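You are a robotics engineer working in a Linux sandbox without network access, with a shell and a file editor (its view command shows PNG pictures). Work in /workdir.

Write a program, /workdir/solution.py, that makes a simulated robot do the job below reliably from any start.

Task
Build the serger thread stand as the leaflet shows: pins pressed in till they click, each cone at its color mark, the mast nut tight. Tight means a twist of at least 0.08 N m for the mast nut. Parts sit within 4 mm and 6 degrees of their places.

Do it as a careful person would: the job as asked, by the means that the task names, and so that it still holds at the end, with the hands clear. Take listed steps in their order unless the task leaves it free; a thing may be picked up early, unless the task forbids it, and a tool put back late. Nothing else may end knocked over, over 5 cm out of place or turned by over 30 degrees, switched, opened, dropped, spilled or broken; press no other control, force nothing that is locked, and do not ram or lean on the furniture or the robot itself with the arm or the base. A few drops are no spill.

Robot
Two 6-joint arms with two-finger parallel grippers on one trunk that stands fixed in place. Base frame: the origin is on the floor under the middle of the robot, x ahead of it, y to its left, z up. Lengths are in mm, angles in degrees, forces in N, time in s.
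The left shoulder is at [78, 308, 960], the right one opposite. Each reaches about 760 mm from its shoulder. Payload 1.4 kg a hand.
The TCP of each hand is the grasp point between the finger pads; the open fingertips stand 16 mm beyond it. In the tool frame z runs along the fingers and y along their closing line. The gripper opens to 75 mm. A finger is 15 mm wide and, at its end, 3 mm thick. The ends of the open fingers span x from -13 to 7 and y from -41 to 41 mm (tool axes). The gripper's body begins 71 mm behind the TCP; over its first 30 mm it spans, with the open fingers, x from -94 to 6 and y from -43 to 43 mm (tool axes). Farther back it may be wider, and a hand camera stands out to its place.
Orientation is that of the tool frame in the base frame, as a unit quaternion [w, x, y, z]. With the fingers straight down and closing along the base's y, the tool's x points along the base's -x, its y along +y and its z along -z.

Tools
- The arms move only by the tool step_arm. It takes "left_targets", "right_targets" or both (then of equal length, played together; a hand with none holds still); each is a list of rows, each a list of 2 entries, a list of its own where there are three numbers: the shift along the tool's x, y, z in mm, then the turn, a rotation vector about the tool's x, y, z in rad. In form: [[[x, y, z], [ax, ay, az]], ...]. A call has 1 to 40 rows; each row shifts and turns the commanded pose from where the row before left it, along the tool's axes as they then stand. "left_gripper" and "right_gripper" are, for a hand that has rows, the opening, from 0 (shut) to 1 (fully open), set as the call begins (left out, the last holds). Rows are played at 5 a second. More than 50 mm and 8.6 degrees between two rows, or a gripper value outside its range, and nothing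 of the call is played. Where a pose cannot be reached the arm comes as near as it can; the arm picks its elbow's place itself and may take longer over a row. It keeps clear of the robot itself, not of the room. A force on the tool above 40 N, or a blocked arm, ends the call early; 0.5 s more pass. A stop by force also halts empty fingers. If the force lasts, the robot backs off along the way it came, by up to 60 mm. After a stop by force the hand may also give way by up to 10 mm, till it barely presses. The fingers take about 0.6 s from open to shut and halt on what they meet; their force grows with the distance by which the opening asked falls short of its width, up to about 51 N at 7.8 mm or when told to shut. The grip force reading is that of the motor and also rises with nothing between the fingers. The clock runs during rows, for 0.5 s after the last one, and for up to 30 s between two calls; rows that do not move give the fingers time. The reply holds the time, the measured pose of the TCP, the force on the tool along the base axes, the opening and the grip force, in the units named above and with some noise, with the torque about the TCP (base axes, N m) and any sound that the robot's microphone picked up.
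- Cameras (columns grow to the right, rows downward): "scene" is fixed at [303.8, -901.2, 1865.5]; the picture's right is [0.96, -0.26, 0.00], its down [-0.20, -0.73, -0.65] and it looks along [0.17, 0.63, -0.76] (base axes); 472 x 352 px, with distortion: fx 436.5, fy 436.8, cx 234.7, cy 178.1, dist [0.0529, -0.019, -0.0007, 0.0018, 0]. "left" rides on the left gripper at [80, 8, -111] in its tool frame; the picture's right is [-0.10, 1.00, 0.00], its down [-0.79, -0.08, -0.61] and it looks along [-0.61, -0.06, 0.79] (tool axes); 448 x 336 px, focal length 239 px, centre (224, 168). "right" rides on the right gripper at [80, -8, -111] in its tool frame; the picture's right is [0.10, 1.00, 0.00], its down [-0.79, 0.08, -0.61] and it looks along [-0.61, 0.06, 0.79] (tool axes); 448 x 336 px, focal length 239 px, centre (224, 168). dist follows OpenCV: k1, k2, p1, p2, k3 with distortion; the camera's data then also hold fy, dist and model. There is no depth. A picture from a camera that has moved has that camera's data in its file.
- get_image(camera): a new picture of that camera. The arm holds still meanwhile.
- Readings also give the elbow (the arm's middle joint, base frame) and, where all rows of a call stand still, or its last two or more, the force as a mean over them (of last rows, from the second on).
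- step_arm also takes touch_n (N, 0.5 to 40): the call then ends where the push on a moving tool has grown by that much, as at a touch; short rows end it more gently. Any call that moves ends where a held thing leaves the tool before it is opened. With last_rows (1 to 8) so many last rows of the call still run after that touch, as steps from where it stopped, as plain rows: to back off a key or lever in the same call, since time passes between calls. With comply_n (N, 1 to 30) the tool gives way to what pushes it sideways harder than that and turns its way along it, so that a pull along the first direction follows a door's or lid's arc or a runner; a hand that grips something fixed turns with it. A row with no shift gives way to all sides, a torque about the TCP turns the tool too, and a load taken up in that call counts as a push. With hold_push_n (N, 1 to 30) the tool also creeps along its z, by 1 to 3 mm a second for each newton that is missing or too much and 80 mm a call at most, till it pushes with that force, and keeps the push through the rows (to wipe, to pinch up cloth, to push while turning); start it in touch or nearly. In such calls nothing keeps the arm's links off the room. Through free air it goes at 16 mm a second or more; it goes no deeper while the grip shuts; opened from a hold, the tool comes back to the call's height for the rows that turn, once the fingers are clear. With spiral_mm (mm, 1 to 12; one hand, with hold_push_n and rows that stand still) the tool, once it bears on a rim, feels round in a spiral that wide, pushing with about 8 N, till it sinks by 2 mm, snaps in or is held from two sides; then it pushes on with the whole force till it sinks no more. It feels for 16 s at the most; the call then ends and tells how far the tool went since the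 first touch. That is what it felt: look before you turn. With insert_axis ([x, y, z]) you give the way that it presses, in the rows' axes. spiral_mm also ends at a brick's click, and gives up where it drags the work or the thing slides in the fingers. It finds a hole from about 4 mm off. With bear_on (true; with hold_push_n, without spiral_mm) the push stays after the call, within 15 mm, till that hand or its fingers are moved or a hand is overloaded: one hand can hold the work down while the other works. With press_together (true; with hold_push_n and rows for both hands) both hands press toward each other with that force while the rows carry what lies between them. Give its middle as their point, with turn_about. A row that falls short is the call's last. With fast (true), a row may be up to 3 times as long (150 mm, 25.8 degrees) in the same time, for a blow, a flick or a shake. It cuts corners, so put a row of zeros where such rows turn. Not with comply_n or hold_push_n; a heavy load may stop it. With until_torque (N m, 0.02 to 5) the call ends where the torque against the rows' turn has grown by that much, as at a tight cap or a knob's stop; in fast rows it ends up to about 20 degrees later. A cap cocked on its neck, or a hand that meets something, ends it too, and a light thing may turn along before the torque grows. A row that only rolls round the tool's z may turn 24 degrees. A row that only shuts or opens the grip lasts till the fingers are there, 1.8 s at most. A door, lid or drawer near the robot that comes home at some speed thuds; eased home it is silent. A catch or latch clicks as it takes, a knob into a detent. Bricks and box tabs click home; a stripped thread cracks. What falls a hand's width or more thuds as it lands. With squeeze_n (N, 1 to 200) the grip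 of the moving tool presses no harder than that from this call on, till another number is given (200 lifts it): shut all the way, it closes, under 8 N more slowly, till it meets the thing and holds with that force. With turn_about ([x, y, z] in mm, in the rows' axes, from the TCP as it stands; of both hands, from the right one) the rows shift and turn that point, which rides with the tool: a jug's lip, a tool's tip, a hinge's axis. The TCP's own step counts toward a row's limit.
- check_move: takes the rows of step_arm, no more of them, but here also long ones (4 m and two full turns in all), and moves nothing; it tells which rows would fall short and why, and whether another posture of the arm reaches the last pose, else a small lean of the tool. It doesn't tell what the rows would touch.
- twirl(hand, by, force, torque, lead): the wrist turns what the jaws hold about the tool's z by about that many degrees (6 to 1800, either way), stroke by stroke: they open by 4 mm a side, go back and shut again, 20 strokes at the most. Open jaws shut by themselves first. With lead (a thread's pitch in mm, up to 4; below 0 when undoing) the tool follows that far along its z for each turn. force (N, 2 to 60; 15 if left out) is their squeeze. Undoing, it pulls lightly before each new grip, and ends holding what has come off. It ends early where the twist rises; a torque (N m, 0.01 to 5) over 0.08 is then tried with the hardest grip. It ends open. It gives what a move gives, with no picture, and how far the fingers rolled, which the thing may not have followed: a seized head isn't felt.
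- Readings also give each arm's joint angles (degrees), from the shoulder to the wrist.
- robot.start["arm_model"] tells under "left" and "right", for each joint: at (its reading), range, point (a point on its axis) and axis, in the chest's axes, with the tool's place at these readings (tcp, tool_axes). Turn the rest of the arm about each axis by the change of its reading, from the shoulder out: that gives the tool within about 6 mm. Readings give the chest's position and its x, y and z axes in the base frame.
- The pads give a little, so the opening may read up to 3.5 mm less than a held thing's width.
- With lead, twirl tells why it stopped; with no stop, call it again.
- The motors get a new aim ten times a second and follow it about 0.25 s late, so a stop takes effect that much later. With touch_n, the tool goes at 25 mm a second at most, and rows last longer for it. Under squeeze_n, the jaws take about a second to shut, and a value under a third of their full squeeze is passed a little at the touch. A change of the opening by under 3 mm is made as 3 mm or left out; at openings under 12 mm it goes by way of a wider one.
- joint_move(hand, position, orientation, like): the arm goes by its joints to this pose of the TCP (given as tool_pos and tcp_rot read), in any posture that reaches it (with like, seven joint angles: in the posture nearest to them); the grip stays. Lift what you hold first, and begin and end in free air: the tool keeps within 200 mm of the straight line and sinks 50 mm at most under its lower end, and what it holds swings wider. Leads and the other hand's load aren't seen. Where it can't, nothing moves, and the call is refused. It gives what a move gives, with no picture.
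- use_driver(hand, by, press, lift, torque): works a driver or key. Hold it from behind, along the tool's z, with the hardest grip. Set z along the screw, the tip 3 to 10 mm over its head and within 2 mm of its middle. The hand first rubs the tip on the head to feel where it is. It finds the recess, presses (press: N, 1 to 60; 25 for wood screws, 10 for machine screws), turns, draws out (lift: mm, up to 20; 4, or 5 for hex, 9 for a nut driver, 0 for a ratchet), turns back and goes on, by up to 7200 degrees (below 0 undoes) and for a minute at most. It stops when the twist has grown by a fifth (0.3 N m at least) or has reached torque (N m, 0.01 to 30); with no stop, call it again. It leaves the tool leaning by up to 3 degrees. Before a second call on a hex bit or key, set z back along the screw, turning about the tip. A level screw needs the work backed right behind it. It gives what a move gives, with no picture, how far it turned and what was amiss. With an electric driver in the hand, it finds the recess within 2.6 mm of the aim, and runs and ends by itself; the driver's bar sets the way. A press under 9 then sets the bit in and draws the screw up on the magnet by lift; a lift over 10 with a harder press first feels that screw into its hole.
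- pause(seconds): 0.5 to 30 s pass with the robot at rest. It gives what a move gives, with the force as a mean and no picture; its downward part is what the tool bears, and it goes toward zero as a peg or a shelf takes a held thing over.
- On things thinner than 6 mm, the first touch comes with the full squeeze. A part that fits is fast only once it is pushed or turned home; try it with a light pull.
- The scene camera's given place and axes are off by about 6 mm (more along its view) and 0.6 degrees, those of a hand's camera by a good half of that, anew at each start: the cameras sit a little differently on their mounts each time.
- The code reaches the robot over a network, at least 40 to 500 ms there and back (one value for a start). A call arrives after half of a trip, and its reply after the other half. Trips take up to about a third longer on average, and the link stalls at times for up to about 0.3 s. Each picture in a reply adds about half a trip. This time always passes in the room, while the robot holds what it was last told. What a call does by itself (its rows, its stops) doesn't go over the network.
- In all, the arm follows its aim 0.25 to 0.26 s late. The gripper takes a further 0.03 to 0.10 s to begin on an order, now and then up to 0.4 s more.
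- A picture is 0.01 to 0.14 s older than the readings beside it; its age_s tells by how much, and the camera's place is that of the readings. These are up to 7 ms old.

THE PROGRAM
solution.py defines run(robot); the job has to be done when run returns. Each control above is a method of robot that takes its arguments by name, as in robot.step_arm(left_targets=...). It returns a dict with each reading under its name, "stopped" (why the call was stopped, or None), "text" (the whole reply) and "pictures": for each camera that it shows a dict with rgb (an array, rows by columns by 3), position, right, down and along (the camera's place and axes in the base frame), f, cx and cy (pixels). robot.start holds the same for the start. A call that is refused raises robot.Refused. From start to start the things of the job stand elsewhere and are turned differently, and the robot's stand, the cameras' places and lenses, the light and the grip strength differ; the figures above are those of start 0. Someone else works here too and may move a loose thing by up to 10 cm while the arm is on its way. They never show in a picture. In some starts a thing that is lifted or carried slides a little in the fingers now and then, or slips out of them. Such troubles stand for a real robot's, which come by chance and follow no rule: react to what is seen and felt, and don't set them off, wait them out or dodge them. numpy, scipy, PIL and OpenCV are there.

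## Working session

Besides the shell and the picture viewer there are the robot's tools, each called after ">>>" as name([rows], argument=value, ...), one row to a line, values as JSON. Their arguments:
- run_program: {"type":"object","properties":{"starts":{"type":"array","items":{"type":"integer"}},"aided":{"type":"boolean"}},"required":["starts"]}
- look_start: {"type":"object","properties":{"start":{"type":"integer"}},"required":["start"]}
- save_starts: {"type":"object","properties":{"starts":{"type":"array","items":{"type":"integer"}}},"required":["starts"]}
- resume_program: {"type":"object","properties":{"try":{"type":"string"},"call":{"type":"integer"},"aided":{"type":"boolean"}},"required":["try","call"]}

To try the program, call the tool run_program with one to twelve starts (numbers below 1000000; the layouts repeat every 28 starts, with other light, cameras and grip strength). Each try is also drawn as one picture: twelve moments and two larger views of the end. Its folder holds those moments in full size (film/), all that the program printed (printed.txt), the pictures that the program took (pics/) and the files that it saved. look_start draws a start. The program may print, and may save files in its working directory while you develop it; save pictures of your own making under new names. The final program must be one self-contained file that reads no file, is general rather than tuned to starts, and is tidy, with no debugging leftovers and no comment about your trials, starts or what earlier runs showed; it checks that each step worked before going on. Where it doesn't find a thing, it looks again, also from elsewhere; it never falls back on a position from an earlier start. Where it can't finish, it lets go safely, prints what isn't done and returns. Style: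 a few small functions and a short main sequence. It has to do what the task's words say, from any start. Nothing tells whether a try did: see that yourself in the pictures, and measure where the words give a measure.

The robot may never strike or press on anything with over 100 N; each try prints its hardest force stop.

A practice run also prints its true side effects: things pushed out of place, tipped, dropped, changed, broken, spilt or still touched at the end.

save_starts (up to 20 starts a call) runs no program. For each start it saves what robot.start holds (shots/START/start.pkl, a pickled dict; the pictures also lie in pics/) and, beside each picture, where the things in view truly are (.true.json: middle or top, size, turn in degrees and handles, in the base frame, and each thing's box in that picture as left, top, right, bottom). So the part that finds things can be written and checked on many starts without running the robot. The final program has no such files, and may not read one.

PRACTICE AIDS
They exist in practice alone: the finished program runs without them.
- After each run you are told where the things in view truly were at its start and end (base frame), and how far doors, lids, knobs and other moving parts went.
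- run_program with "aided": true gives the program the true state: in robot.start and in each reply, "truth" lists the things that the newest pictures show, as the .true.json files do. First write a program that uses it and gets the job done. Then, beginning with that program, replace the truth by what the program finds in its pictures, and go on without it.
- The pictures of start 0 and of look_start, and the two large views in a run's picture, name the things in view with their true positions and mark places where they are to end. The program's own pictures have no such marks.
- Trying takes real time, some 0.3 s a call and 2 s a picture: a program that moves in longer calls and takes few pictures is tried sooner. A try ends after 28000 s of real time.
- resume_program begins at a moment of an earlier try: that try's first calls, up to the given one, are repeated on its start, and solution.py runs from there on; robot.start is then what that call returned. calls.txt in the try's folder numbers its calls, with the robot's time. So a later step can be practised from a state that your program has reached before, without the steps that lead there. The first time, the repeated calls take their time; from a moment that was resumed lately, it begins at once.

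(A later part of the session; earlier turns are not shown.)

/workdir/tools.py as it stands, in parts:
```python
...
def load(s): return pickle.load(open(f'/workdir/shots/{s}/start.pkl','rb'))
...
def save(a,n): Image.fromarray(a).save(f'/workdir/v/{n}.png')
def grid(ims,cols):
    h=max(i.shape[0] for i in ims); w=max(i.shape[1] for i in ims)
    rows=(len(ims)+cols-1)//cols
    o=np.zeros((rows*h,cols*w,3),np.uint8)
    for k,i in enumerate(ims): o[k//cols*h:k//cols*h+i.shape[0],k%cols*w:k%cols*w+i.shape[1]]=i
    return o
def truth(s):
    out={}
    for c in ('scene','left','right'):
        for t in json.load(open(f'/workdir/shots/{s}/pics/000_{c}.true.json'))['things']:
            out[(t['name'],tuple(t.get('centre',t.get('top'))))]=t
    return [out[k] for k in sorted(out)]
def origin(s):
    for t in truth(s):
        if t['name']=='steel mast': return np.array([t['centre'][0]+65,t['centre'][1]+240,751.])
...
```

```bash
cd /workdir && cat ba.py fba.py err2.py && cat solution.py
```

```text
from tools import *; from model0 import *
import sys,os
P0=dict(bx0=-5,bx1=95,by=180,bz=16,hx=45,h1=56,h2=138,hr=4,mw=15,mx=11,mz=7,sw=22,sz=36,si=12,
   rx=-70,rw=14,ry0=209,ry1=383,rz=14,mbx=-65,mbw=14,mby=14,mbz=16,X0=-175,X1=168,Y0=-415,Y1=415,
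   pr=6,pz1=91,pr2=4,pz=94, maw=19,maz=110,mai=12, ew=12,ez0=88,ez1=91,efw=20,enw=10,ez2=100,esr=3,ez3=112,
   hfr=29,hfz=3,hr0=21,hr1=17,hz=34,hhr=6.5, c0=25,cz0=7,c1=27.5,c2=19,cz2=93,c3=13.5,c4=12.5,cz4=105,c5=9.5,
   bl=152,bw=10,bh=12,ber=7,bsq=10)
if os.path.exists('par.json'): P0.update(json.load(open('par.json')))
def world(p,things):
    B=board(p,False); p=type('o',(),p)
    B+=[box(p.X0,p.X1,p.Y0,p.Y1,-.1,0,step=8)]
    for k in range(4): B+=[rnd([(p.pr,p.rz),(p.pr,p.pz1),(p.pr2,p.pz)],-70,227+46*k,n=24)]
    B+=[sq(p.maw,p.mbz,p.maz,-65,-240),sq(p.mai,p.maz,p.maz+.1,-65,-240)]
    B+=[sq(p.ew,p.mbz,p.ez0,-65,-300),sq(p.efw,p.ez0,p.ez1,-65,-300),sq(p.enw,p.ez1,p.ez2,-65,-300),rnd([(p.esr,p.ez2),(p.esr,p.ez3)],-65,-300,n=16)]
    for n,x,y,yaw in things:
        if n=='cone holder': B+=[rnd([(p.hfr,0),(p.hfr,p.hfz)],x,y),rnd([(p.hr0,p.hfz),(p.hr1,p.hz)],x,y),rnd([(p.hhr,p.hz),(p.hhr,p.hz+.1)],x,y,n=16)]
        if n=='serger cone': B+=[rnd([(p.c0,0),(p.c0,p.cz0)],x,y),rnd([(p.c1,p.cz0),(p.c2,p.cz2)],x,y),rnd([(p.c3,p.cz2),(p.c4,p.cz4)],x,y),rnd([(p.c5,p.cz4),(p.c5,p.cz4+.1)],x,y,n=16)]
        if n=='thread guide bar':
            T=pose([x,y,0],Rot.from_euler('z',yaw,degrees=True).as_matrix()); z=Solid.lazy; Solid.lazy=True
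            S=[box(-p.bl,p.bl,-p.bw,p.bw,0,p.bh),sq(p.bsq,p.bh,p.bh+.1)]+[rnd([(p.ber,p.bh),(p.ber,p.bh+.1)],u,0,n=16) for u in(-138,-56,56,138)]
            Solid.lazy=z; B+=[Solid(at(T,s.V0)) for s in S]
    return B
def things(s):
    o=origin(s)
    return [(t['name'],t['centre'][0]-o[0],t['centre'][1]-o[1],t['yaw']) for t in truth(s) if t['tilt']==0 and t['foot_top_z'][0]==751 and not (s==0 and t['centre'][:2]==[575,233])]
def pts(S,ref): return np.vstack([s.V0[r.ab[:,0].astype(int)]*(1-r.ab[:,2:])+s.V0[r.ab[:,1].astype(int)]*r.ab[:,2:] for s,r in zip(S,ref)])
G=grip(75)
def data():
    D=[]
    for s in (0,25,7):
        for l in pickle.load(open(f'runs/005_start{s}/log.pkl','rb')):
            h=l[0]; c=l[4]['pictures'][h]; Tc=cam_pose(c)
            D.append(dict(s=s,h=h,rgb=c['rgb'],Tc=Tc,bl=[(G,inv(MOUNT[h]),4)],r=l[3],cmd=pose(l[1],l[2])))
    return D
if __name__=='__main__':
    D=data(); p=dict(P0); keys=list(p)
    if os.path.exists('poses.pkl'):
        for d,T in zip(D,pickle.load(open('poses.pkl','rb'))): d['T']=T
    for r in map(float,sys.argv[1:]):
        H=np.eye(len(keys))*.5; g=np.zeros(len(keys)); fs=[]
        for s in (0,25,7):
            th=things(s); S=world(p,th); P=pts(S,S); Solid.lazy=True
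            dP=np.stack([pts(world({**p,k:p[k]+1},th),S)-P for k in keys],2); Solid.lazy=False
            for d in D:
                if d['s']!=s: continue
                v=View(d['rgb'])
                if 'T' not in d:
                    T,sc=coarse(v,S,inv(d['Tc'])@pose(origin(s)),d['bl']); d['T']=refine(v,S,T,d['bl'])[0]
                T,f,e,_=refine(v,S,d['T'],d['bl'],(r,min(r,2))); d['T']=T; fs.append((f,e))
                ids,Q,uv,n,w=samples(S,T,d['bl']); dd,c=v.edges(uv,n,r); J=jac(T,Q,n); W=w*c/(1+(dd/(.35*r))**2)**2
                K=np.einsum('ni,nik->nk',J[:,:3],dP[ids])
                A=J.T@(J*W[:,None]); Bm=J.T@(K*W[:,None]); X=np.linalg.solve(A,Bm); K=K-J@X
                H+=K.T@(K*W[:,None]); g+=K.T@(W*dd)
        x=np.linalg.solve(H,g)
        for k,a in zip(keys,x): p[k]=float(p[k]+a*1.3)
        print(r,np.mean(fs,0).round(3),np.min(fs,0).round(2),abs(x).max().round(2),flush=True)
    print({k:round(a,2) for k,a in p.items()})
    json.dump(p,open('par.json','w')); pickle.dump([d['T'] for d in D],open('poses.pkl','wb'))
from tools import *; from model0 import *
from ba import pts
np.set_printoptions(precision=2,suppress=True,linewidth=200)
def nominal(h):
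    s=1 if h=='left' else -1
    al=np.array([-80,-8*s,104.]); al/=np.linalg.norm(al); r=np.array([-8*s,80,0.]); r/=np.linalg.norm(r)
    return pose([80,8*s,-111],np.array([r,np.cross(al,r),al]).T)
p=dict(xf0=4,xf1=4,xf2=4,xf3=3,z0=15,t0=3,xr0=-7,z1=-7,t1=7.5,xr1=-27,g1=.6,z2=-47,t2=24,g2=2,xr2=-64,z3=-62,t3=25)
def fingers(p,op):
    p=type('o',(),p); S=[]
    for s in(1,-1):
        sec=lambda xf,xr,g,t,z,tr:[(xf,s*(op/2+g),z),(xf,s*(op/2+t),z),(xr,s*(op/2+g),z),(xr,s*(op/2+tr),z)]
        a=sec(p.xf0,p.xr0,0,p.t0,p.z0,p.t0); b=sec(p.xf1,p.xr1,p.g1,p.t1,p.z1,4); c=sec(p.xf2,p.xr2,p.g2,p.t2,p.z2,12); d=sec(p.xf3,p.xr2,p.g2,p.t3,p.z3,12)
        S+=[Solid(a+b,1.5),Solid(b+c+d,1.5)]
    return S
def sil(S,T):
    ids,P,uv,n,w=samples(S,T); E=np.vstack([s.E for s in S])[ids]; d=inv(T)[:3,3]-P
    k=((d*E[:,6:9]).sum(1)*(d*E[:,9:]).sum(1)<0)&(P[:,2]>-58)&(P[:,0]>-42)&((abs(E[:,5])>.1)|(P[:,2]>10))
    return ids[k],P[k],uv[k],n[k],w[k]
D={}
for s in range(28):
    d=load(s)
    for h in('left','right'): D[s,h]=[(View(d['pictures'][h]['rgb']),75)]
for h,r,im in pickle.load(open('runs/006_start25/log.pkl','rb'))[:20]:
    if r[h+'_opening']<70: D[25,h]+=[(View(im['pictures'][h]['rgb']),r[h+'_opening'])]*3
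X={k:np.zeros(6) for k in D}; keys=list(p); Pr=np.diag(1/np.array([2.5]*3+[.005]*3)**2)*.5
S=fingers(p,75)
for (s,h),vs in D.items():
    best=-1; M=vs[0][0].maps(); ids,P,uv,n,w=sil(S,inv(nominal(h))); b=np.round(np.arctan2(n[:,1],n[:,0])/np.pi*8).astype(int)%8
    g=np.arange(-10,10.1,1); t=np.array(np.meshgrid(g,g,g)).reshape(3,-1).T
    u=np.round(pix(at(inv(nominal(h)),P[None]+t[:,None]))).astype(int)
    sc=(M[b,np.clip(u[...,1],0,335),np.clip(u[...,0],0,447)]*w).sum(1)/w.sum(); X[s,h][:3]=t[sc.argmax()]
for r in (4,4,3,3,2,2,2,2,2,2,1.5,1.5,1.5,1.5):
    H=np.eye(len(keys))*.2; g=np.zeros(len(keys)); cache={}; keep={}; fs=[]
    for k,vs in D.items():
        T=inv(nominal(k[1]))@twist(X[k]); JJ=[];dd=[];WW=[]
        for v,op in vs:
            if op not in cache:
                S=fingers(p,op); P=pts(S,S); Solid.lazy=True
                cache[op]=S,np.stack([pts(fingers({**p,a:p[a]+1},op),S)-P for a in keys],2); Solid.lazy=False
            S,dP=cache[op]; ids,Q,uv,n,w=sil(S,T); d,c=v.edges(uv,n,r); J=jac(T,Q,n)
            JJ.append(np.c_[J,np.einsum('ni,nik->nk',J[:,:3],dP[ids])]); dd.append(d); WW.append(w*c/(1+(d/(.35*r))**2)**2); fs.append(((abs(d)<.7)&(c>0)).mean())
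        J=np.vstack(JJ); d=np.hstack(dd); W=np.hstack(WW); A=J.T@(J*W[:,None]); b=J.T@(W*d); A[:6,:6]+=Pr; b[:6]-=Pr@X[k]
        Ai=inv(A[:6,:6]); H+=A[6:,6:]-A[6:,:6]@Ai@A[:6,6:]; g+=b[6:]-A[6:,:6]@Ai@b[:6]; keep[k]=(Ai,A[:6,6:],b[:6])
    x=np.linalg.solve(H,g)
    for a,e in zip(keys,x): p[a]+=float(e)
    for k,(Ai,B,b) in keep.items(): X[k]=X[k]+Ai@(b-B@x)
    print(r,np.mean(fs).round(2),np.min(fs).round(2),abs(x).max().round(2))
print({k:round(a,2) for k,a in p.items()})
for h in('left','right'):
    A=np.array([X[s,h] for s in range(28)])*[1,1,1,57.3,57.3,57.3]; print(h,A.mean(0),A.std(0),abs(A).max(0))
    print(untwist(inv(nominal(h))@MOUNT[h])*[1,1,1,57.3,57.3,57.3])
ims=[]
for k,i in(((25,'left'),0),((25,'left'),10),((25,'right'),0),((3,'right'),0)):
    v,op=D[k][i]; ims.append(draw(v.rgb,[(fingers(p,op),inv(nominal(k[1]))@twist(X[k]),[],(255,0,0))]))
save(grid(ims,2),'a')
from tools import *; from model0 import *; from kin import *
np.set_printoptions(precision=2,suppress=True,linewidth=200)
out=pickle.load(open('errs.pkl','rb'))
def feats(K,q,qprev,qc,mode):
    p,R,P,A=K.fk(q,True)
    J=np.vstack([R.T@np.cross(A,p-P).T*np.pi/180,R.T@A.T])
    cols=[np.eye(6),J[:,:5]]
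    ms=[((P[1]+P[2])/2,1.0,1),((P[2]+P[3])/2,1.0,2),(P[3],.4,2),(P[4],.4,3),((P[5]+p)/2,.7,5)]
    tau=np.array([sum(m*np.cross(c-P[i],[0,0,-1])@A[i] for c,m,j in ms if j>=i) for i in range(6)])*.0098
    if 'g' in mode: cols.append((J*tau)[:,1:5])
    if 'b' in mode: cols.append(J*np.clip((q-qprev)/.5,-1,1))
    if 'c' in mode: cols.append(J*np.clip((qc-q)/.1,-1,1))
    if 's' in mode: cols.append(J*(q-[20,30,80,50,90,0])/57)
    if 'w' in mode: cols.append(np.kron(np.eye(2),R.T))
    return np.hstack(cols)
for (s,h),(Q,RD,TR,CM,Q0) in out.items():
    K=Kin(load(s),h)
    E=np.array([untwist(inv(a)@b@inv(MOUNT[h])) for a,b in zip(RD,TR)]); E[:,3:]=np.degrees(E[:,3:])
    print(s,h)
    for mode in ('','g','b','gb','gc','gbs','gbw','gbsw'):
        Fm=np.array([feats(K,Q[i],Q[i-1],CM[i],mode) for i in range(1,len(Q))]); w=np.array([1,1,1,4,4,4.])
        A=(Fm*w[:,None]).reshape(-1,Fm.shape[2]); y=(E[1:]*w).ravel()
        x=np.linalg.solve(A.T@A+.01*np.eye(A.shape[1]),A.T@y)
        print('  %5s'%mode,(E[1:]-Fm@x).std(0),x[6:] if mode in('gb','gbs') else '')
import numpy as np
from scipy.spatial.transform import Rotation as Rot
class Kin:
    def __init__(s,start,hand):
        m=start['arm_model'][hand]; k=[0,1,3,4,5,6]
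        s.at=np.array(m['at'])[k]; s.rng=np.array(m['range'])[k]
        s.pt=np.array(m['point'])[k]+np.array(start['chest position']); s.ax=np.array(m['axis'])[k]
        s.ax/=np.linalg.norm(s.ax,axis=1)[:,None]
        s.tcp=np.array(m['tcp'])+np.array(start['chest position'])
        s.R0=Rot.from_matrix(np.array(m['tool_axes']).T).as_matrix()
    def fk(s,q,full=False):
        R=np.eye(3); t=np.zeros(3); P=[];A=[]
        for i in range(6):
            P.append(R@s.pt[i]+t); A.append(R@s.ax[i])
            r=Rot.from_rotvec(s.ax[i]*np.radians(q[i]-s.at[i])).as_matrix()
            t=t+R@(s.pt[i]-r@s.pt[i]); R=R@r
        if full: return R@s.tcp+t,R@s.R0,np.array(P),np.array(A)
        return R@s.tcp+t,R@s.R0
    def ik(s,p,R,q0=None,it=60):
        q=np.array(s.at if q0 is None else q0,float)
        for _ in range(it):
            p1,R1,P,A=s.fk(q,True)
            e=np.r_[p-p1,200*Rot.from_matrix(R@R1.T).as_rotvec()]
            if np.linalg.norm(e)<.05: break
            J=np.vstack([np.cross(A,p1-P).T,200*A.T])
            d=np.degrees(np.linalg.solve(J.T@J+50*np.eye(6),J.T@e))
            d*=min(1,20/abs(d).max())
            q=np.clip(q+d,s.rng[:,0],s.rng[:,1])
        return q,np.linalg.norm(e)
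DOWN=np.diag([-1.,1,-1])
def ori(yaw,tilt=0,roll=0):
    return Rot.from_euler('z',yaw,degrees=True).as_matrix()@Rot.from_euler('y',-tilt,degrees=True).as_matrix()@DOWN@Rot.from_euler('z',roll,degrees=True).as_matrix()
import pickle
def quat(R):
    x,y,z,w=Rot.from_matrix(R).as_quat(); return [w,x,y,z]
def run(robot):
    log=[]
    K={h:Kin(robot.start,h) for h in ('left','right')}
    def go(h,p,R):
        q,e=K[h].ik(np.array(p,float),R,[0,40,90,40,90,0]); print(h,q.round(),e)
        try: return robot.joint_move(hand=h,position=list(map(float,p)),orientation=quat(R),like=[q[0],q[1],0,*q[2:]])
        except robot.Refused as x: print(x)
    def snap(h):
        r=robot.pause(seconds=.5); log.append((h,r,robot.get_image(camera=h)))
    def grip(h,o): robot.step_arm(**{h+'_targets':[[[0,0,0],[0,0,0]]]*4,h+'_gripper':o})
    for h,o,s in (('left','right',1),('right','left',-1)):
        go(o,[280,-s*450,1020],ori(-s*40,10))
        go(h,[400,s*150,980],ori(-s*20,0))
        for op in (1,.75,.5,.3,.15,0,1):
            grip(h,op); snap(h)
        go(h,[400,s*90,900],ori(0,0))
        go(o,[400,-s*70,1000],ori(s*80,25))
        snap(o)
        go(h,[400,s*90,900],ori(-s*40,0)); snap(o)
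        go(h,[380,s*130,900],ori(-s*90,0)); snap(o)
        go(h,[400,s*90,900],ori(s*40,0)); snap(o)
        grip(h,0); snap(o)
        go(h,[400,s*90,900],ori(0,0)); snap(o); grip(h,1)
        go(o,[280,-s*450,1020],ori(-s*40,10))
    pickle.dump(log,open('log.pkl','wb'))
```

View /workdir/start0/pics/000_scene.png

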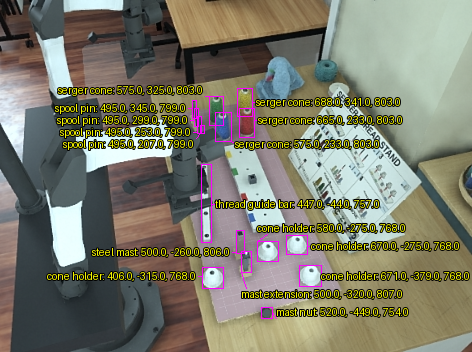

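```bash
cd /workdir && export OMP_NUM_THREADS=1 OPENBLAS_NUM_THREADS=1 && cat > t5.py <<'E'
from tools import *
import pickle
L=pickle.load(open('runs/005_start7/log.pkl','rb'))
ims=[L[i][4]['pictures'][L[i][0]]['rgb'][::-1,::-1] for i in range(0,72,6)]
save(grid(ims,4),'a')
for s in range(28):
    o=origin(s); T=truth(s)
    f=lambda t:'(%d,%d,%d%s)'%(*(np.array(t['centre'])-o),(' t%d'%t['tilt']) if t['tilt'] else '')
    print(s,o[:2],'H',*[f(t) for t in T if t['name']=='cone holder'],'C',*[f(t) for t in T if t['name']=='serger cone'],'B',*[f(t)+'y%d'%t['yaw'] for t in T if 'bar' in t['name']],'N',*[f(t) for t in T if 'nut' in t['name']])
print(json.dumps(truth(0),indent=0).replace('\n','')[:3000])
E
python t5.py
```

```text
0 [565. -20.] H (-159,-295,17) (15,-255,17) (105,-255,17) (106,-359,17) C (10,253,52) (10,345,52) (100,253,52) (123,361,52) B (-118,-24,6)y79 N (-45,-429,3 t35)
1 [515. -20.] H (-127,-324,17) (15,-255,17) (105,-255,17) (196,-350,12 t14) C (8,283,52) (13,362,52) (100,253,52) (141,343,52) B (-100,-16,6)y-94 N (17,-395,8)
2 [465.  80.] H (-49,-419,17) (15,-255,17) (97,-234,17) (198,-348,12 t13) C (10,345,52) (36,273,52) (79,360,52) (275,246,12 t95) B (-70,0,6)y-89 N (-151,-346,8)
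3 [415.  30.] H (4,-236,17) (72,-435,13 t17) (97,-224,17) (145,-339,17) C (-3,331,52) (26,233,52) (116,233,52) (260,330,12 t95) B (-85,-17,6)y88 N (-2,-379,8)
4 [415. -20.] H (-68,-124,17) (15,-347,17) (105,-255,17) (144,-353,17) C (-18,246,52) (47,367,52) (71,266,52) (267,284,12 t95) B (-150,-171,6)y98 N (-66,-400,8)
5 [465. -20.] H (-129,-280,17) (37,-229,17) (77,-337,17) (124,-239,17) C (-12,350,52) (2,273,52) (88,251,52) (270,342,12 t95) B (-70,0,6)y-89 N (-20,-437,2 t90)
6 [515.  80.] H (-45,-378,17) (17,-233,17) (127,-242,17) (136,-337,17) C (-9,257,52) (32,361,52) (90,231,52) (278,277,12 t95) B (-54,-20,6)y91 N (-141,-329,8)
7 [465. 130.] H (-156,-272,17) (15,-255,17) (105,-255,17) (191,-262,13 t16) C (10,253,52) (10,345,52) (129,248,52) (272,333,12 t95) B (-70,0,6)y-89 N (-87,-398,8)
8 [415. -20.] H (-168,-156,17) (3,-231,17) (105,-255,17) (198,-296,12 t13) C (10,253,52) (20,360,52) (86,265,52) (265,305,12 t95) B (-76,-54,6)y-82 N (-59,-429,3 t35)
9 [415.  30.] H (-7,-413,17) (15,-255,17) (105,-255,17) (204,-373,6) C (10,253,52) (10,345,52) (136,265,52) (156,349,52) B (-106,12,6)y113 N (-134,-357,8)
10 [415. -20.] H (-3,-297,17) (7,-401,17) (91,-259,17) (128,-358,17) C (23,364,52) (54,263,52) (100,345,52) (267,270,12 t95) B (-107,46,6)y-121 N (-123,-398,8)
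11 [465.  80.] H (15,-255,17) (68,-392,17) (105,-255,17) (161,-355,17) C (10,345,52) (28,233,52) (123,227,52) (256,345,12 t95) B (-144,-37,6)y101 N (-106,-382,8)
12 [515.  80.] H (-55,-159,17) (-4,-404,17) (15,-255,17) (85,-368,17) C (-19,362,52) (-7,268,52) (125,267,52) (174,349,52) B (-144,183,6)y100 N (-104,-381,8)
13 [465. -20.] H (-149,-398,17) (15,-255,17) (120,-230,17) (130,-319,17) C (10,345,52) (18,267,52) (117,324,52) (154,245,52) B (-108,-49,6)y67 N (-146,-268,8)
14 [515.  30.] H (7,-400,17) (15,-255,17) (105,-255,17) (148,-356,17) C (-17,331,52) (-8,231,52) (100,345,52) (148,258,52) B (-127,-251,6)y92 N (-65,-370,8)
15 [515.  80.] H (8,-379,17) (15,-255,17) (89,-246,17) (166,-342,17) C (-14,346,52) (10,253,52) (100,253,52) (272,333,12 t95) B (-102,46,6)y-62 N (-129,-388,8)
16 [565. -70.] H (-161,-333,17) (15,-255,17) (105,-255,17) (145,-343,17) C (10,253,52) (10,345,52) (91,291,52) (174,326,52) B (-70,0,6)y-89 N (-113,-433,2 t90)
17 [415. -20.] H (-138,-436,13 t16) (15,-255,17) (103,-288,17) (198,-362,12 t13) C (10,253,52) (10,345,52) (100,253,52) (100,345,52) B (-107,45,6)y-122 N (-127,-359,8)
18 [465. -20.] H (-83,-99,17) (23,-334,17) (69,-228,17) (193,-295,13 t15) C (10,253,52) (10,345,52) (87,269,52) (205,293,41) B (-161,-121,6)y91 N (-115,-367,8)
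19 [415.  30.] H (-67,-408,17) (22,-231,17) (105,-255,17) (199,-277,12 t13) C (10,253,52) (23,359,52) (80,261,52) (125,337,52) B (-115,-7,6)y-104 N (46,-414,8)
20 [515. -20.] H (-140,-298,17) (15,-255,17) (105,-255,17) (140,-151,17) C (10,345,52) (49,271,52) (141,311,52) (144,228,52) B (-70,0,6)y-89 N (-93,-429,3 t35)
21 [515. -20.] H (-135,-211,17) (15,-255,17) (122,-234,17) (153,-355,17) C (10,253,52) (10,345,52) (100,345,52) (140,253,52) B (-152,137,6)y98 N (-167,-322,8)
22 [465.  30.] H (-69,-161,17) (21,-314,17) (118,-253,17) (131,-366,17) C (10,253,52) (10,345,52) (84,326,52) (256,232,12 t95) B (-153,-46,6)y80 N (-75,-438,2 t90)
23 [515.  80.] H (-149,-236,17) (9,-295,17) (119,-238,17) (198,-335,12 t14) C (10,345,52) (17,262,52) (101,312,52) (118,230,52) B (-37,18,6)y-89 N (-115,-379,8)
24 [515.  30.] H (-26,-360,17) (15,-255,17) (103,-228,17) (161,-337,17) C (10,253,52) (10,345,52) (81,253,52) (203,338,41) B (-108,-60,6)y-64 N (-93,-457,-3 t180)
25 [415. -20.] H (-155,-84,17) (9,-275,17) (105,-347,17) (105,-255,17) C (10,253,52) (40,330,52) (82,235,52) (137,315,52) B (-70,0,6)y-89 N (-46,-346,8)
26 [515. -20.] H (-2,-407,17) (1,-241,17) (113,-242,17) (188,-336,14 t17) C (-11,333,52) (10,253,52) (129,366,52) (136,274,52) B (-137,-85,6)y-102 N (-154,-343,8)
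27 [465.  80.] H (-145,-220,17) (15,-255,17) (105,-255,17) (192,-297,13 t15) C (10,345,52) (45,253,52) (100,345,52) (262,284,12 t95) B (-112,55,6)y-74 N (-109,-358,8)
[{"name": "cone holder","centre": [406.0,-315.0,768.0],"size": [58.0,55.0,34.0],"yaw": -63.0,"tilt": 0,"foot_top_z": [751.0,785.0],"box": [129,87,170,128]},{"name": "cone holder","centre": [580.0,-275.0,768.0],"size": [58.0,55.0,34.0],"yaw": -90.0,"tilt": 0,"foot_top_z": [751.0,785.0],"box": [160,184,190,213]},{"name": "cone holder","centre": [670.0,-275.0,768.0],"size": [58.0,55.0,34.0],"yaw": -90.0,"tilt": 0,"foot_top_z": [751.0,785.0],"box": [160,217,188,244]},{"name": "cone holder","centre": [671.0,-379.0,768.0],"size": [58.0,55.0,34.0],"yaw": -176.0,"tilt": 0,"foot_top_z": [751.0,785.0]},{"name": "mast extension","centre": [500.0,-320.0,807.0],"size": [20.0,20.0,112.0],"yaw": -90.0,"tilt": 0,"foot_top_z": [751.0,863.0]},{"name": "mast nut","centre": [520.0,-449.0,754.0],"size": [27.0,27.0,16.0],"yaw": 36.0,"tilt": 35,"foot_top_z": [737.0,772.0],"box": [63,151,81,169]},{"name": "serger cone","centre": [575.0,233.0,803.0],"size": [56.0,53.0,105.0],"yaw": -90.0,"tilt": 0,"foot_top_z": [751.0,856.0],"box": [408,209,448,265]},{"name": "serger cone","centre": [575.0,325.0,803.0],"size": [56.0,53.0,105.0],"yaw": -90.0,"tilt": 0,"foot_top_z": [751.0,856.0]},{"name": "serger cone","centre": [665.0,233.0,803.0],"size": [56.0,53.0,105.0],"yaw": -90.0,"tilt": 0,"foot_top_z": [751.0,856.0],"box": [387,237,435,293]},{"name": "serger cone","centre": [688.0,341.0,803.0],"size": [56.0,53.0,105.0],"yaw": -170.0,"tilt": 0,"foot_top_z": [751.0,856.0],"box": [421,249,448,290]},{"name": "spool pin","centre": [495.0,207.0,799.0],"size": [12.0,12.0,92.0],"yaw": -90.0,"tilt": 0,"foot_top_z": [753.0,845.0],"box": [437,191,448,205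]},{"name": "spool pin","centre": [495.0,253.0,799.0],"size": [12.0,12.0,92.0],"yaw": -90.0,"tilt": 0,"foot_top_z": [753.0,845.0]},{"name": "spool pin","centre": [495.0,299.0,799.0],"size": [12.0,12.0,92.0],"yaw": -90.0,"tilt": 0,"foot_top_z": [753.0,845.0]},{"name": "spool pin","centre": [495.0,345.0,799.0],"size": [12.0,12.0,92.0],"yaw": -90.0,"tilt": 0,"foot_top_z": [753.0,845.0]},{"name": "steel mast","centre": [500.0,-260.0,806.0],"size": [19.0,19.0,110.0],"yaw": -90.0,"tilt": 0,"foot_top_z": [751.0,861.0],"box": [167,165,189,215]},{"name": "thread guide bar","centre": [447.0,-44.0,757.0],"size": [304.0,20.0,12.0],"yaw": 79.0,"tilt": 0,"foot_top_z": [751.0,763.0],"box": [228,119,398,183]}]
```

View /workdir/v/a.png

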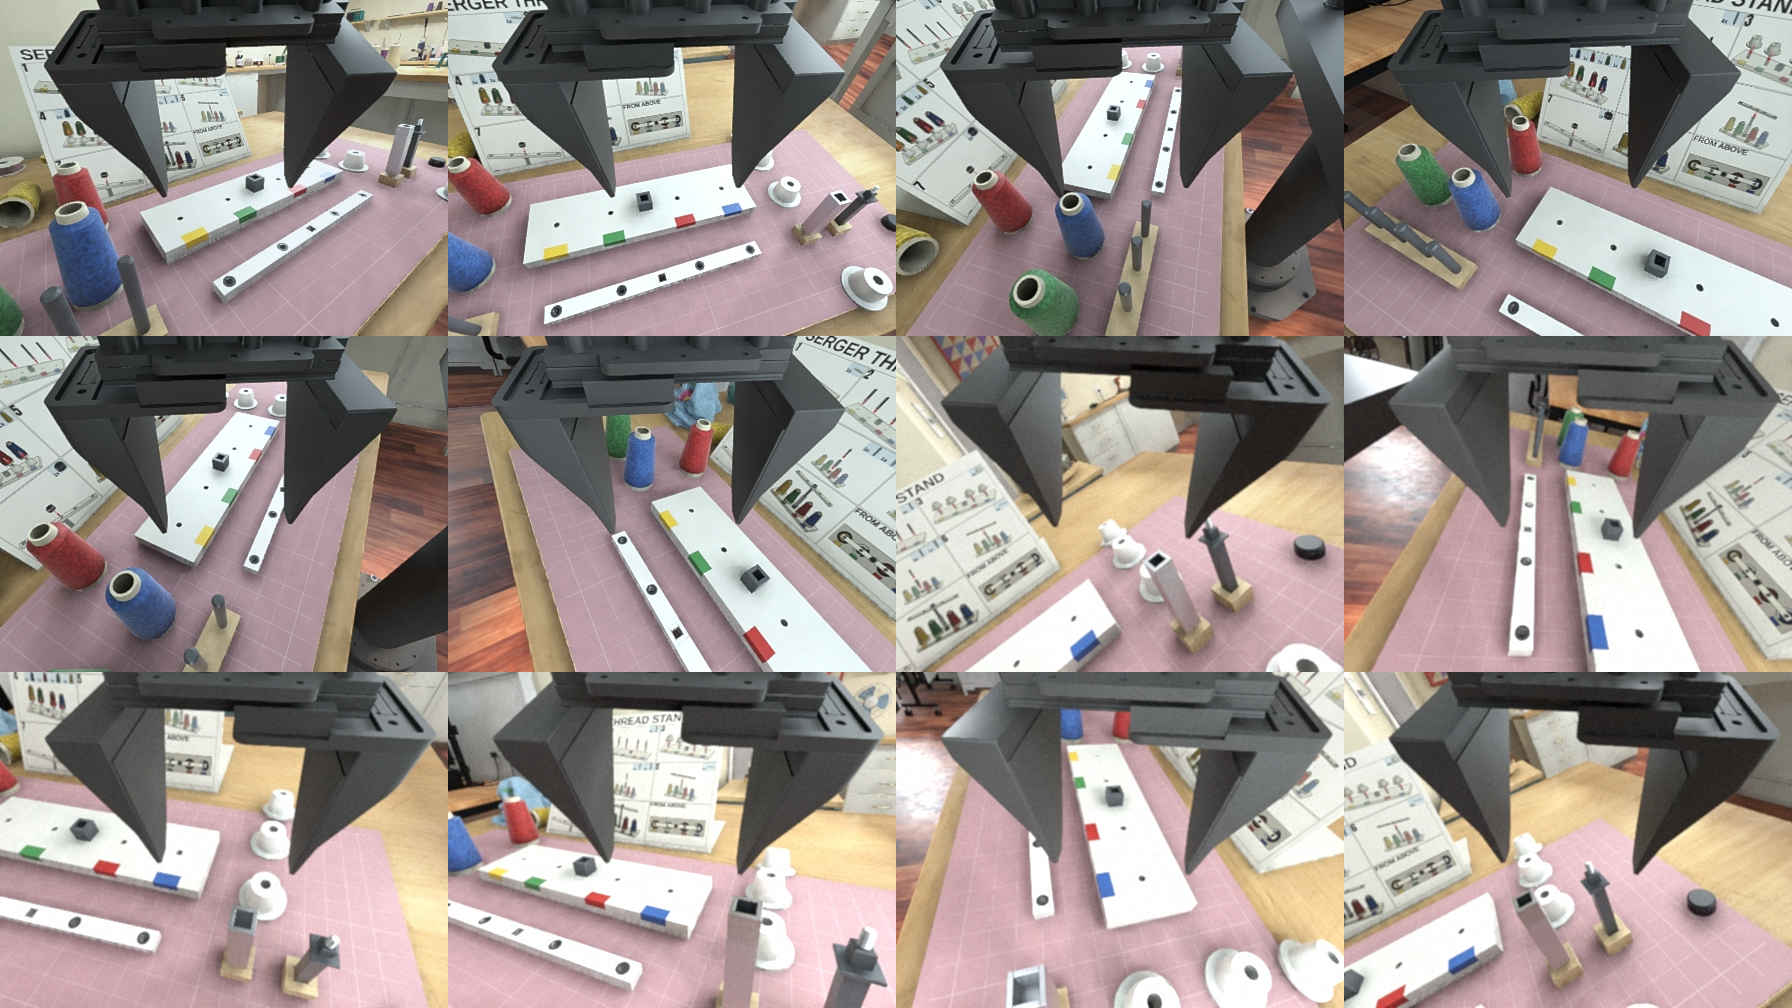

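```bash
cd /workdir && export OMP_NUM_THREADS=1 OPENBLAS_NUM_THREADS=1 && mkdir -p src && cat > src/a_geo.py <<'E'
"""Builds the serger thread stand with two arms, guided by the hand cameras."""
import itertools

import cv2
import numpy as np
from scipy.spatial import ConvexHull
from scipy.spatial.transform import Rotation

inv, norm = np.linalg.inv, np.linalg.norm


# ---------------------------------------------------------------- poses (4 x 4, mm)

def shift(x=0., y=0., z=0.):
    T = np.tile(np.eye(4), np.broadcast(x, y, z).shape + (1, 1))
    T[..., 0, 3], T[..., 1, 3], T[..., 2, 3] = x, y, z
    return T


def turn(axis, degrees):
    i, j = {'x': (1, 2), 'y': (2, 0), 'z': (0, 1)}[axis]
    a = np.radians(degrees)
    T = shift(0 * a)
    T[..., i, i] = T[..., j, j] = np.cos(a)
    T[..., j, i], T[..., i, j] = np.sin(a), -np.sin(a)
    return T


def twist(v):
    """The pose for a shift and a rotation vector."""
    T = shift(*v[:3])
    T[:3, :3] = Rotation.from_rotvec(v[3:]).as_matrix()
    return T


def untwist(T):
    return np.r_[T[:3, 3], Rotation.from_matrix(T[:3, :3]).as_rotvec()]


def apply(T, points):
    return np.asarray(points, float) @ np.swapaxes(T[..., :3, :3], -1, -2) + T[..., None, :3, 3]


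def unit(v):
    return v / (norm(v, axis=-1, keepdims=True) + 1e-12)


def grid(*axes):
    return np.array(list(itertools.product(*axes)), float)


# ---------------------------------------------------------------- arm kinematics

LIMITS = np.array([[-140, -88, -76, -88, -88, -118], [140, 118, 88, 88, 88, 118]])
DOWN = turn('y', 180)


def links(root, q):
    """Frames of the six joints and of the tool, for joint angles q (..., 6)."""
    steps = [('z', shift()), ('y', shift(20)), ('y', shift(z=264)), ('y', shift(245, 0, 60)),
             ('z', shift(74)), ('z', turn('y', 90))]
    frames = [root]
    for k, (axis, offset) in enumerate(steps):
        frames.append(frames[-1] @ offset @ turn(axis, q[..., k]))
    return frames[1:] + [frames[-1] @ shift(44, 0, 166.3)]


def solve(root, T):
    """Joint angles for tool poses T, and how many degrees they have left to their limits."""
    T = inv(root) @ T @ shift(-44, 0, -166.3)
    swing = np.degrees(np.arctan2(T[..., 1, 3], T[..., 0, 3]))
    T = turn('z', -swing) @ T
    pitch, side = np.arctan2(-T[..., 2, 2], T[..., 0, 2]), np.arcsin(T[..., 1, 2].clip(-1, 1))
    x, z = T[..., 0, 3] - 20 - 74 * np.cos(pitch), T[..., 2, 3] + 74 * np.sin(pitch)
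    fore, span = np.hypot(245, 60), np.hypot(x, z)
    bend = np.arccos(((span ** 2 - 264 ** 2 - fore ** 2) / (2 * 264 * fore)).clip(-1, 1))
    upper = np.degrees(np.arctan2(x, z) - np.arctan2(fore * np.sin(bend), 264 + fore * np.cos(bend)))
    elbow = np.degrees(bend - np.arctan2(245, 60))
    pitch, side = np.degrees(pitch), np.degrees(side)
    rest = turn('y', -90) @ turn('z', -side) @ turn('y', -pitch) @ T
    roll = np.degrees(np.arctan2(rest[..., 1, 0], rest[..., 0, 0]))
    q = np.stack([swing, upper, elbow, pitch - upper - elbow, side, roll], -1)
    room = np.minimum(q - LIMITS[0], LIMITS[1] - q)
    room[..., 2] = np.minimum(LIMITS[1, 2] - elbow, (264 + fore - span) / 2)
    return q, room.min(-1)
E
cat > t6.py <<'E'
exec(open('src/a_geo.py').read())
import pickle
np.set_printoptions(precision=2,suppress=True,linewidth=200)
L=pickle.load(open('runs/005_start7/log.pkl','rb'))
def rd(r,h):
    w,x,y,z=r[h+'_tcp_rot']; T=shift(*r[h+'_tool_pos']); T[:3,:3]=Rotation.from_quat([x,y,z,w]).as_matrix(); return T
D={'left':[],'right':[]}
for l in L:
    h=l[0]; r=l[3]; root=shift(60,300 if h=='left' else -300,960); T=rd(r,h)
    q,room=solve(root,T); j=np.array(r[h+'_joint angles'])[[0,1,3,4,5,6]]
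    C=shift(*l[1]); C[:3,:3]=l[2]; qc,_=solve(root,C)
    assert abs(links(root,q)[-1]-T).max()<1e-6
    D[h].append(np.r_[q,j,qc])
for h in D:
    A=np.array(D[h]); print(h); print(A[:3])
    for k in range(6):
        p=np.polyfit(A[:,6+k],A[:,k],1); print(k,p,(np.polyval(p,A[:,6+k])-A[:,k]).std())
    print(np.c_[A[1:,12:]-A[:-1,12:],A[1:,:6]-A[1:,12:]][:20])
print(L[0][3]['text'])
E
python t6.py
```

```text
left
[[  3.07  -9.71  38.62  35.53 -14.73  32.5   -3.    -9.7  128.7   35.4   75.3  -32.4    2.76  -9.91  39.14  35.3  -14.74  32.67]
 [-21.03  -5.21  36.7   17.81   0.06   0.    21.    -5.2  126.7   17.9   89.9    0.   -21.25  -4.77  36.3   17.47   0.38  -0.44]
 [-12.59  -3.68  37.02  26.39   1.05  -1.84  12.6   -3.7  127.    26.4   91.     1.8  -12.32  -3.41  37.1   27.18   1.17  -2.1 ]]
0 [-1.    0.01] 0.03384774628861908
1 [ 1. -0.] 0.06447507853177165
2 [  1.   -90.08] 0.09576304744930655
3 [ 1. -0.] 0.09073932748110389
4 [  1.   -89.91] 0.06707555073802987
5 [-1.   -0.02] 0.055347919947672776
[[-24.01   5.14  -2.84 -17.83  15.12 -33.11   0.22  -0.45   0.4    0.35  -0.32   0.44]
 [  8.93   1.35   0.8    9.71   0.79  -1.67  -0.27  -0.27  -0.08  -0.79  -0.12   0.26]
 [ 18.07  -9.34   9.6   -1.78  -9.71 -20.88  -0.27   0.44  -0.49   0.26   0.15   0.74]
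 [ -1.23  46.76 -64.83  44.49   8.52  23.17   0.03  -0.54   0.62  -0.31   0.07  -0.34]
 [-25.77 -38.77  54.44 -52.42   0.4   -0.63   0.25   0.67  -0.72   0.61  -0.18  -0.11]
 [ -6.09  30.78 -60.69  64.65  -1.34 -13.32   0.09  -0.55   0.74  -0.34   0.17   0.03]
 [ 25.78  -6.46  19.96 -27.73   5.86   0.89  -0.01   0.19  -0.33   0.     0.24  -0.15]
 [-28.77  33.4  -43.31  29.33  -4.89  12.39  -0.21  -0.96   1.7   -1.29   0.2   -0.26]
 [ 15.08 -17.41  28.9  -27.64   1.98 -48.02  -0.12   0.55  -0.5    0.22   0.15   0.31]
 [ -3.13   2.05  -3.59   9.03  -0.77  41.41   0.08  -0.29   0.19  -0.22   0.12  -0.16]
 [ -2.86 -42.36  58.74 -47.63  -0.84   6.65   0.18   0.74  -0.63   0.52   0.33  -0.12]
 [ 34.37  20.38 -38.21  53.55  -2.76  84.57  -0.18  -0.33   0.51  -0.39   0.34  -0.02]
 [-15.69 -26.82  44.89 -47.27   7.41 -91.41   0.39   0.32  -0.47   0.41  -0.51   0.25]
 [-26.4    4.79  -3.22  -1.76  15.5  -19.61   0.39  -0.48   0.49   0.06  -0.58   0.32]
 [ 26.98  -6.62   2.27  18.85 -31.52  68.3   -0.42   0.1   -0.01  -0.69   0.5   -0.62]
 [-26.76  26.96 -29.29   4.11   7.96 -32.37   0.17  -0.39   0.43  -0.19  -0.17   0.35]
 [  7.5  -18.68  23.55 -27.49   3.41  -9.48  -0.08   0.48  -0.4    0.33  -0.37   0.48]
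 [ 14.42  38.18 -65.57  64.55   0.31 -35.73  -0.06  -0.46   0.47  -0.37  -0.41   0.55]
 [-14.32 -28.58  49.02 -32.35   1.67  27.87   0.33   0.56  -0.63   0.51  -0.46  -0.34]
 [  2.76  29.82 -34.38  17.31  -2.05   2.43  -0.18  -0.38   0.3    0.01   0.13  -0.28]]
right
[[ 34.04  -5.71  34.71  25.23 -11.37  71.4   34.    -5.7  124.7   25.2  101.3   71.4   34.38  -6.22  35.28  24.92 -11.22  71.62]
 [ 22.37   3.86  11.54  60.77   3.47 -14.73  22.4    3.9  101.4   60.9   86.5  -14.8   21.96   4.26  10.94  61.25   3.72 -15.08]
 [ 38.98  20.82  -4.09  42.59 -13.98  21.95  38.9   20.8   85.9   42.6  103.9   21.9   39.05  21.27  -4.5   42.45 -14.06  22.19]]
0 [ 1.   -0.01] 0.04474046299781183
1 [ 1.   -0.03] 0.057394118552879465
2 [  1.   -90.07] 0.08964712297127762
3 [1.   0.03] 0.08685371553345618
4 [-1.   90.12] 0.06406758113829068
5 [1.   0.01] 0.051766002198086206
[[-12.42  10.48 -24.34  36.33  14.95 -86.7    0.41  -0.4    0.6   -0.48  -0.25   0.35]
 [ 17.09  17.01 -15.44 -18.79 -17.78  37.27  -0.07  -0.45   0.41   0.13   0.08  -0.24]
 [  2.03   8.53  -6.09   3.38   5.84 -49.47  -0.18  -0.32   0.08  -0.03  -0.24   0.33]
 [ -1.1  -24.72  26.11  -5.29  14.32  16.37   0.1    0.65  -0.68   0.41  -0.03  -0.24]
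 [-18.02  -0.82  -4.58  20.71  -2.37  -4.17   0.22   0.3    0.54  -0.56   0.31  -0.02]
 [ 21.72  21.55 -11.84 -21.66  -2.33 -22.37  -0.12  -0.39   0.51   0.07   0.22   0.35]
 [ 12.07   5.38  -8.16 -10.03 -16.4   55.6   -0.01  -0.46   0.69  -0.02   0.05  -0.4 ]
 [-32.32 -12.47  18.32   3.43  11.62 -12.06   0.07   0.39  -0.45  -0.49  -0.46   0.11]
 [  3.1    9.66 -34.7   47.81   1.88  65.48  -0.18  -0.18   0.33  -0.12  -0.06  -0.17]
 [  5.14 -24.45  48.22 -58.93   4.16 -74.56  -0.34   0.27  -0.2    0.14  -0.02   0.01]
 [ -9.71   0.33 -11.84  39.38   1.07 -12.07   0.28  -0.03   0.5   -0.38  -0.19   0.14]
 [  7.63  30.9  -30.44   6.4   -4.85  37.4   -0.42  -0.57   0.96  -0.63   0.22  -0.34]
 [ -7.4  -11.86  21.86 -21.46   3.84 -30.53   0.16   0.39  -0.38   0.23  -0.47   0.5 ]
 [ 19.51   4.95  -4.32 -16.84   8.77  -8.02   0.1   -0.37   0.32   0.17   0.01   0.4 ]
 [-10.34 -18.05   3.2   27.13  -4.68   9.54   0.18  -0.24  -0.13  -0.68   0.04  -0.08]
 [ -1.95  -4.09  22.72 -26.25  -9.73  11.81   0.17   0.48  -0.52   0.34   0.31  -0.24]
 [ -7.43  -1.84 -13.01  31.02   6.66 -20.21   0.3    0.04   0.8   -0.72  -0.57   0.37]
 [ 13.92   8.28   9.63 -35.13  -7.75  34.42  -0.06  -0.43  -0.04   0.05  -0.01  -0.17]
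 [ 10.18  13.27 -26.47  20.06   5.28 -22.17  -0.1   -0.47   0.62  -0.43  -0.46   0.39]
 [-21.93 -11.52   6.03   5.42   7.71 -16.47   0.13   0.63  -0.87  -0.01  -0.27  -0.07]]
t: 4.7
left_tool_pos: [350.0, 296.1, 921.0]
left_tcp_rot: [0.247, 0.273, 0.928, -0.052]
left_contact_force: [3.8, 0.9, 1.3]
left_wrist_torque: [0.03, 0.09, 0.06]
left_opening: 75.1
left_finger_force: 0.1
left_joint angles: [-3.0, -9.7, 0.0, 128.7, 35.4, 75.3, -32.4]
left_elbow: [34.9, 299.0, 1219.8]
right_tool_pos: [281.3, -480.9, 1019.3]
right_tcp_rot: [0.083, 0.34, 0.936, -0.032]
right_contact_force: [2.2, -0.3, 1.2]
right_wrist_torque: [-0.03, -0.01, -0.02]
right_opening: 75.1
right_finger_force: 0.1
right_joint angles: [-39.2, 3.9, 0.0, 90.7, 75.2, 90.3, 0.8]
right_elbow: [88.8, -324.1, 1223.0]
chest position: [0.0, 0.1, 960.2]
chest axes: [[1.0, 0.0, 0.0], [0.0, 1.0, 0.0], [0.0, 0.0, 1.0]]
```

```bash
cd /workdir && cat src/a_geo.py > solution.py && cat >> solution.py <<'E'
import pickle
def rd(r,h):
    w,x,y,z=r[h+'_tcp_rot']; T=shift(*r[h+'_tool_pos']); T[:3,:3]=Rotation.from_quat([x,y,z,w]).as_matrix(); return T
def run(robot):
    log=[]
    for h,s,P in (('left',1,shift(440,100,880)@turn('z',-25)@turn('y',-35)@DOWN),('right',-1,shift(440,-130,900)@turn('z',40)@turn('y',-25)@DOWN)):
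        root=shift(60,300*s,960); q,_=solve(root,P)
        x,y,z,w=Rotation.from_matrix(P[:3,:3]).as_quat()
        r=robot.joint_move(hand=h,position=P[:3,3].tolist(),orientation=[w,x,y,z],like=[-s*q[0],q[1],0,q[2]+90,q[3],90+s*q[4],-s*q[5]])
        cmd=P
        for d in [.15]*10+[-.15]*16+[.15]*12+[0,0]+[-1,-.3,1.,.3,.3,-2,2,0]:
            q=q+d; N=links(root,q)[-1]; v=untwist(inv(cmd)@N); cmd=N
            r=robot.step_arm(**{h+'_targets':[[v[:3].tolist(),v[3:].tolist()]]})
            log.append((h,q,r,robot.get_image(camera=h)))
        robot.joint_move(hand=h,position=[300,s*400,1000],orientation=[0,0,1,0])
    pickle.dump(log,open('log.pkl','wb'))
E
```

```text
(no output)
```

>>> run_program(starts=[25,3], aided=true)

```text
start 25: the program ran to its end; ended at 165 s after 196 calls; force stops 0; side effects: none; picture: runs/007_start25/film.png
truly, at the start (base frame, mm): cone holder middle [424.0, -295.0, 768.0], turned -30.0 degrees; serger cone middle [552.0, 295.0, 803.0], turned 115.0 degrees; cone holder middle [260.0, -104.0, 768.0], turned -33.0 degrees; serger cone middle [455.0, 310.0, 803.0], turned 110.0 degrees; cone holder middle [520.0, -275.0, 768.0], turned -90.0 degrees; serger cone middle [497.0, 215.0, 803.0], turned 179.0 degrees; cone holder middle [520.0, -367.0, 768.0], turned -90.0 degrees; serger cone middle [425.0, 233.0, 803.0], turned -90.0 degrees; steel mast middle [350.0, -260.0, 806.0], turned -90.0 degrees; mast extension middle [350.0, -320.0, 807.0], turned -90.0 degrees; thread guide bar middle [345.0, -20.0, 757.0], turned -89.0 degrees; spool pin middle [345.0, 345.0, 799.0], turned -90.0 degrees; spool pin middle [345.0, 299.0, 799.0], turned -90.0 degrees; spool pin middle [345.0, 253.0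, 799.0], turned -90.0 degrees; spool pin middle [345.0, 207.0, 799.0], turned -90.0 degrees; mast nut middle [369.0, -366.0, 759.0], turned 5.0 degrees
truly, at the end (base frame, mm): cone holder middle [424.0, -295.0, 768.0], turned -30.0 degrees; serger cone middle [552.0, 295.0, 803.0], turned 115.0 degrees; cone holder middle [260.0, -104.0, 768.0], turned -33.0 degrees; serger cone middle [455.0, 310.0, 803.0], turned 110.0 degrees; cone holder middle [520.0, -275.0, 768.0], turned -90.0 degrees; serger cone middle [497.0, 215.0, 803.0], turned 179.0 degrees; cone holder middle [520.0, -367.0, 768.0], turned -90.0 degrees; serger cone middle [425.0, 233.0, 803.0], turned -90.0 degrees; steel mast middle [350.0, -260.0, 806.0], turned -90.0 degrees; mast extension middle [350.0, -320.0, 807.0], turned -90.0 degrees; thread guide bar middle [345.0, -20.0, 757.0], turned -89.0 degrees; spool pin middle [345.0, 345.0, 799.0], turned -90.0 degrees; spool pin middle [345.0, 299.0, 799.0], turned -90.0 degrees; spool pin middle [345.0, 253.0, 799.0], turned -90.0 degrees; spool pin middle [345.0, 207.0, 799.0], turned -90.0 degrees; mast nut middle [369.0, -366.0, 759.0], turned 5.0 degrees

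start 3: the program ran to its end; ended at 102 s after 196 calls; force stops 0; side effects: none; picture: runs/007_start3/film.png
truly, at the start (base frame, mm): cone holder middle [419.0, -206.0, 768.0], turned 126.0 degrees; serger cone middle [675.0, 360.0, 763.0], turned -90.0 degrees; cone holder middle [487.0, -405.0, 764.0], turned -107.0 degrees; serger cone middle [412.0, 361.0, 803.0], turned -155.0 degrees; cone holder middle [512.0, -194.0, 768.0], turned -94.0 degrees; serger cone middle [531.0, 263.0, 803.0], turned 125.0 degrees; cone holder middle [560.0, -309.0, 768.0], turned -113.0 degrees; serger cone middle [441.0, 263.0, 803.0], turned -178.0 degrees; steel mast middle [350.0, -210.0, 806.0], turned -90.0 degrees; mast extension middle [350.0, -270.0, 807.0], turned -90.0 degrees; thread guide bar middle [330.0, 13.0, 757.0], turned 88.0 degrees; spool pin middle [345.0, 395.0, 799.0], turned -90.0 degrees; spool pin middle [345.0, 349.0, 799.0], turned -90.0 degrees; spool pin middle [345.0, 303.0, 799.0], turned -90.0 degrees; spool pin middle [345.0, 257.0, 799.0], turned -90.0 degrees; mast nut middle [413.0, -349.0, 759.0], turned 146.0 degrees
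truly, at the end (base frame, mm): cone holder middle [419.0, -206.0, 768.0], turned 126.0 degrees; serger cone middle [675.0, 360.0, 763.0], turned -90.0 degrees; cone holder middle [487.0, -405.0, 764.0], turned -107.0 degrees; serger cone middle [412.0, 361.0, 803.0], turned -155.0 degrees; cone holder middle [512.0, -194.0, 768.0], turned -94.0 degrees; serger cone middle [531.0, 263.0, 803.0], turned 125.0 degrees; cone holder middle [560.0, -309.0, 768.0], turned -113.0 degrees; serger cone middle [441.0, 263.0, 803.0], turned -178.0 degrees; steel mast middle [350.0, -210.0, 806.0], turned -90.0 degrees; mast extension middle [350.0, -270.0, 807.0], turned -90.0 degrees; thread guide bar middle [330.0, 13.0, 757.0], turned 88.0 degrees; spool pin middle [345.0, 395.0, 799.0], turned -90.0 degrees; spool pin middle [345.0, 349.0, 799.0], turned -90.0 degrees; spool pin middle [345.0, 303.0, 799.0], turned -90.0 degrees; spool pin middle [345.0, 257.0, 799.0], turned -90.0 degrees; mast nut middle [413.0, -349.0, 759.0], turned 146.0 degrees
```

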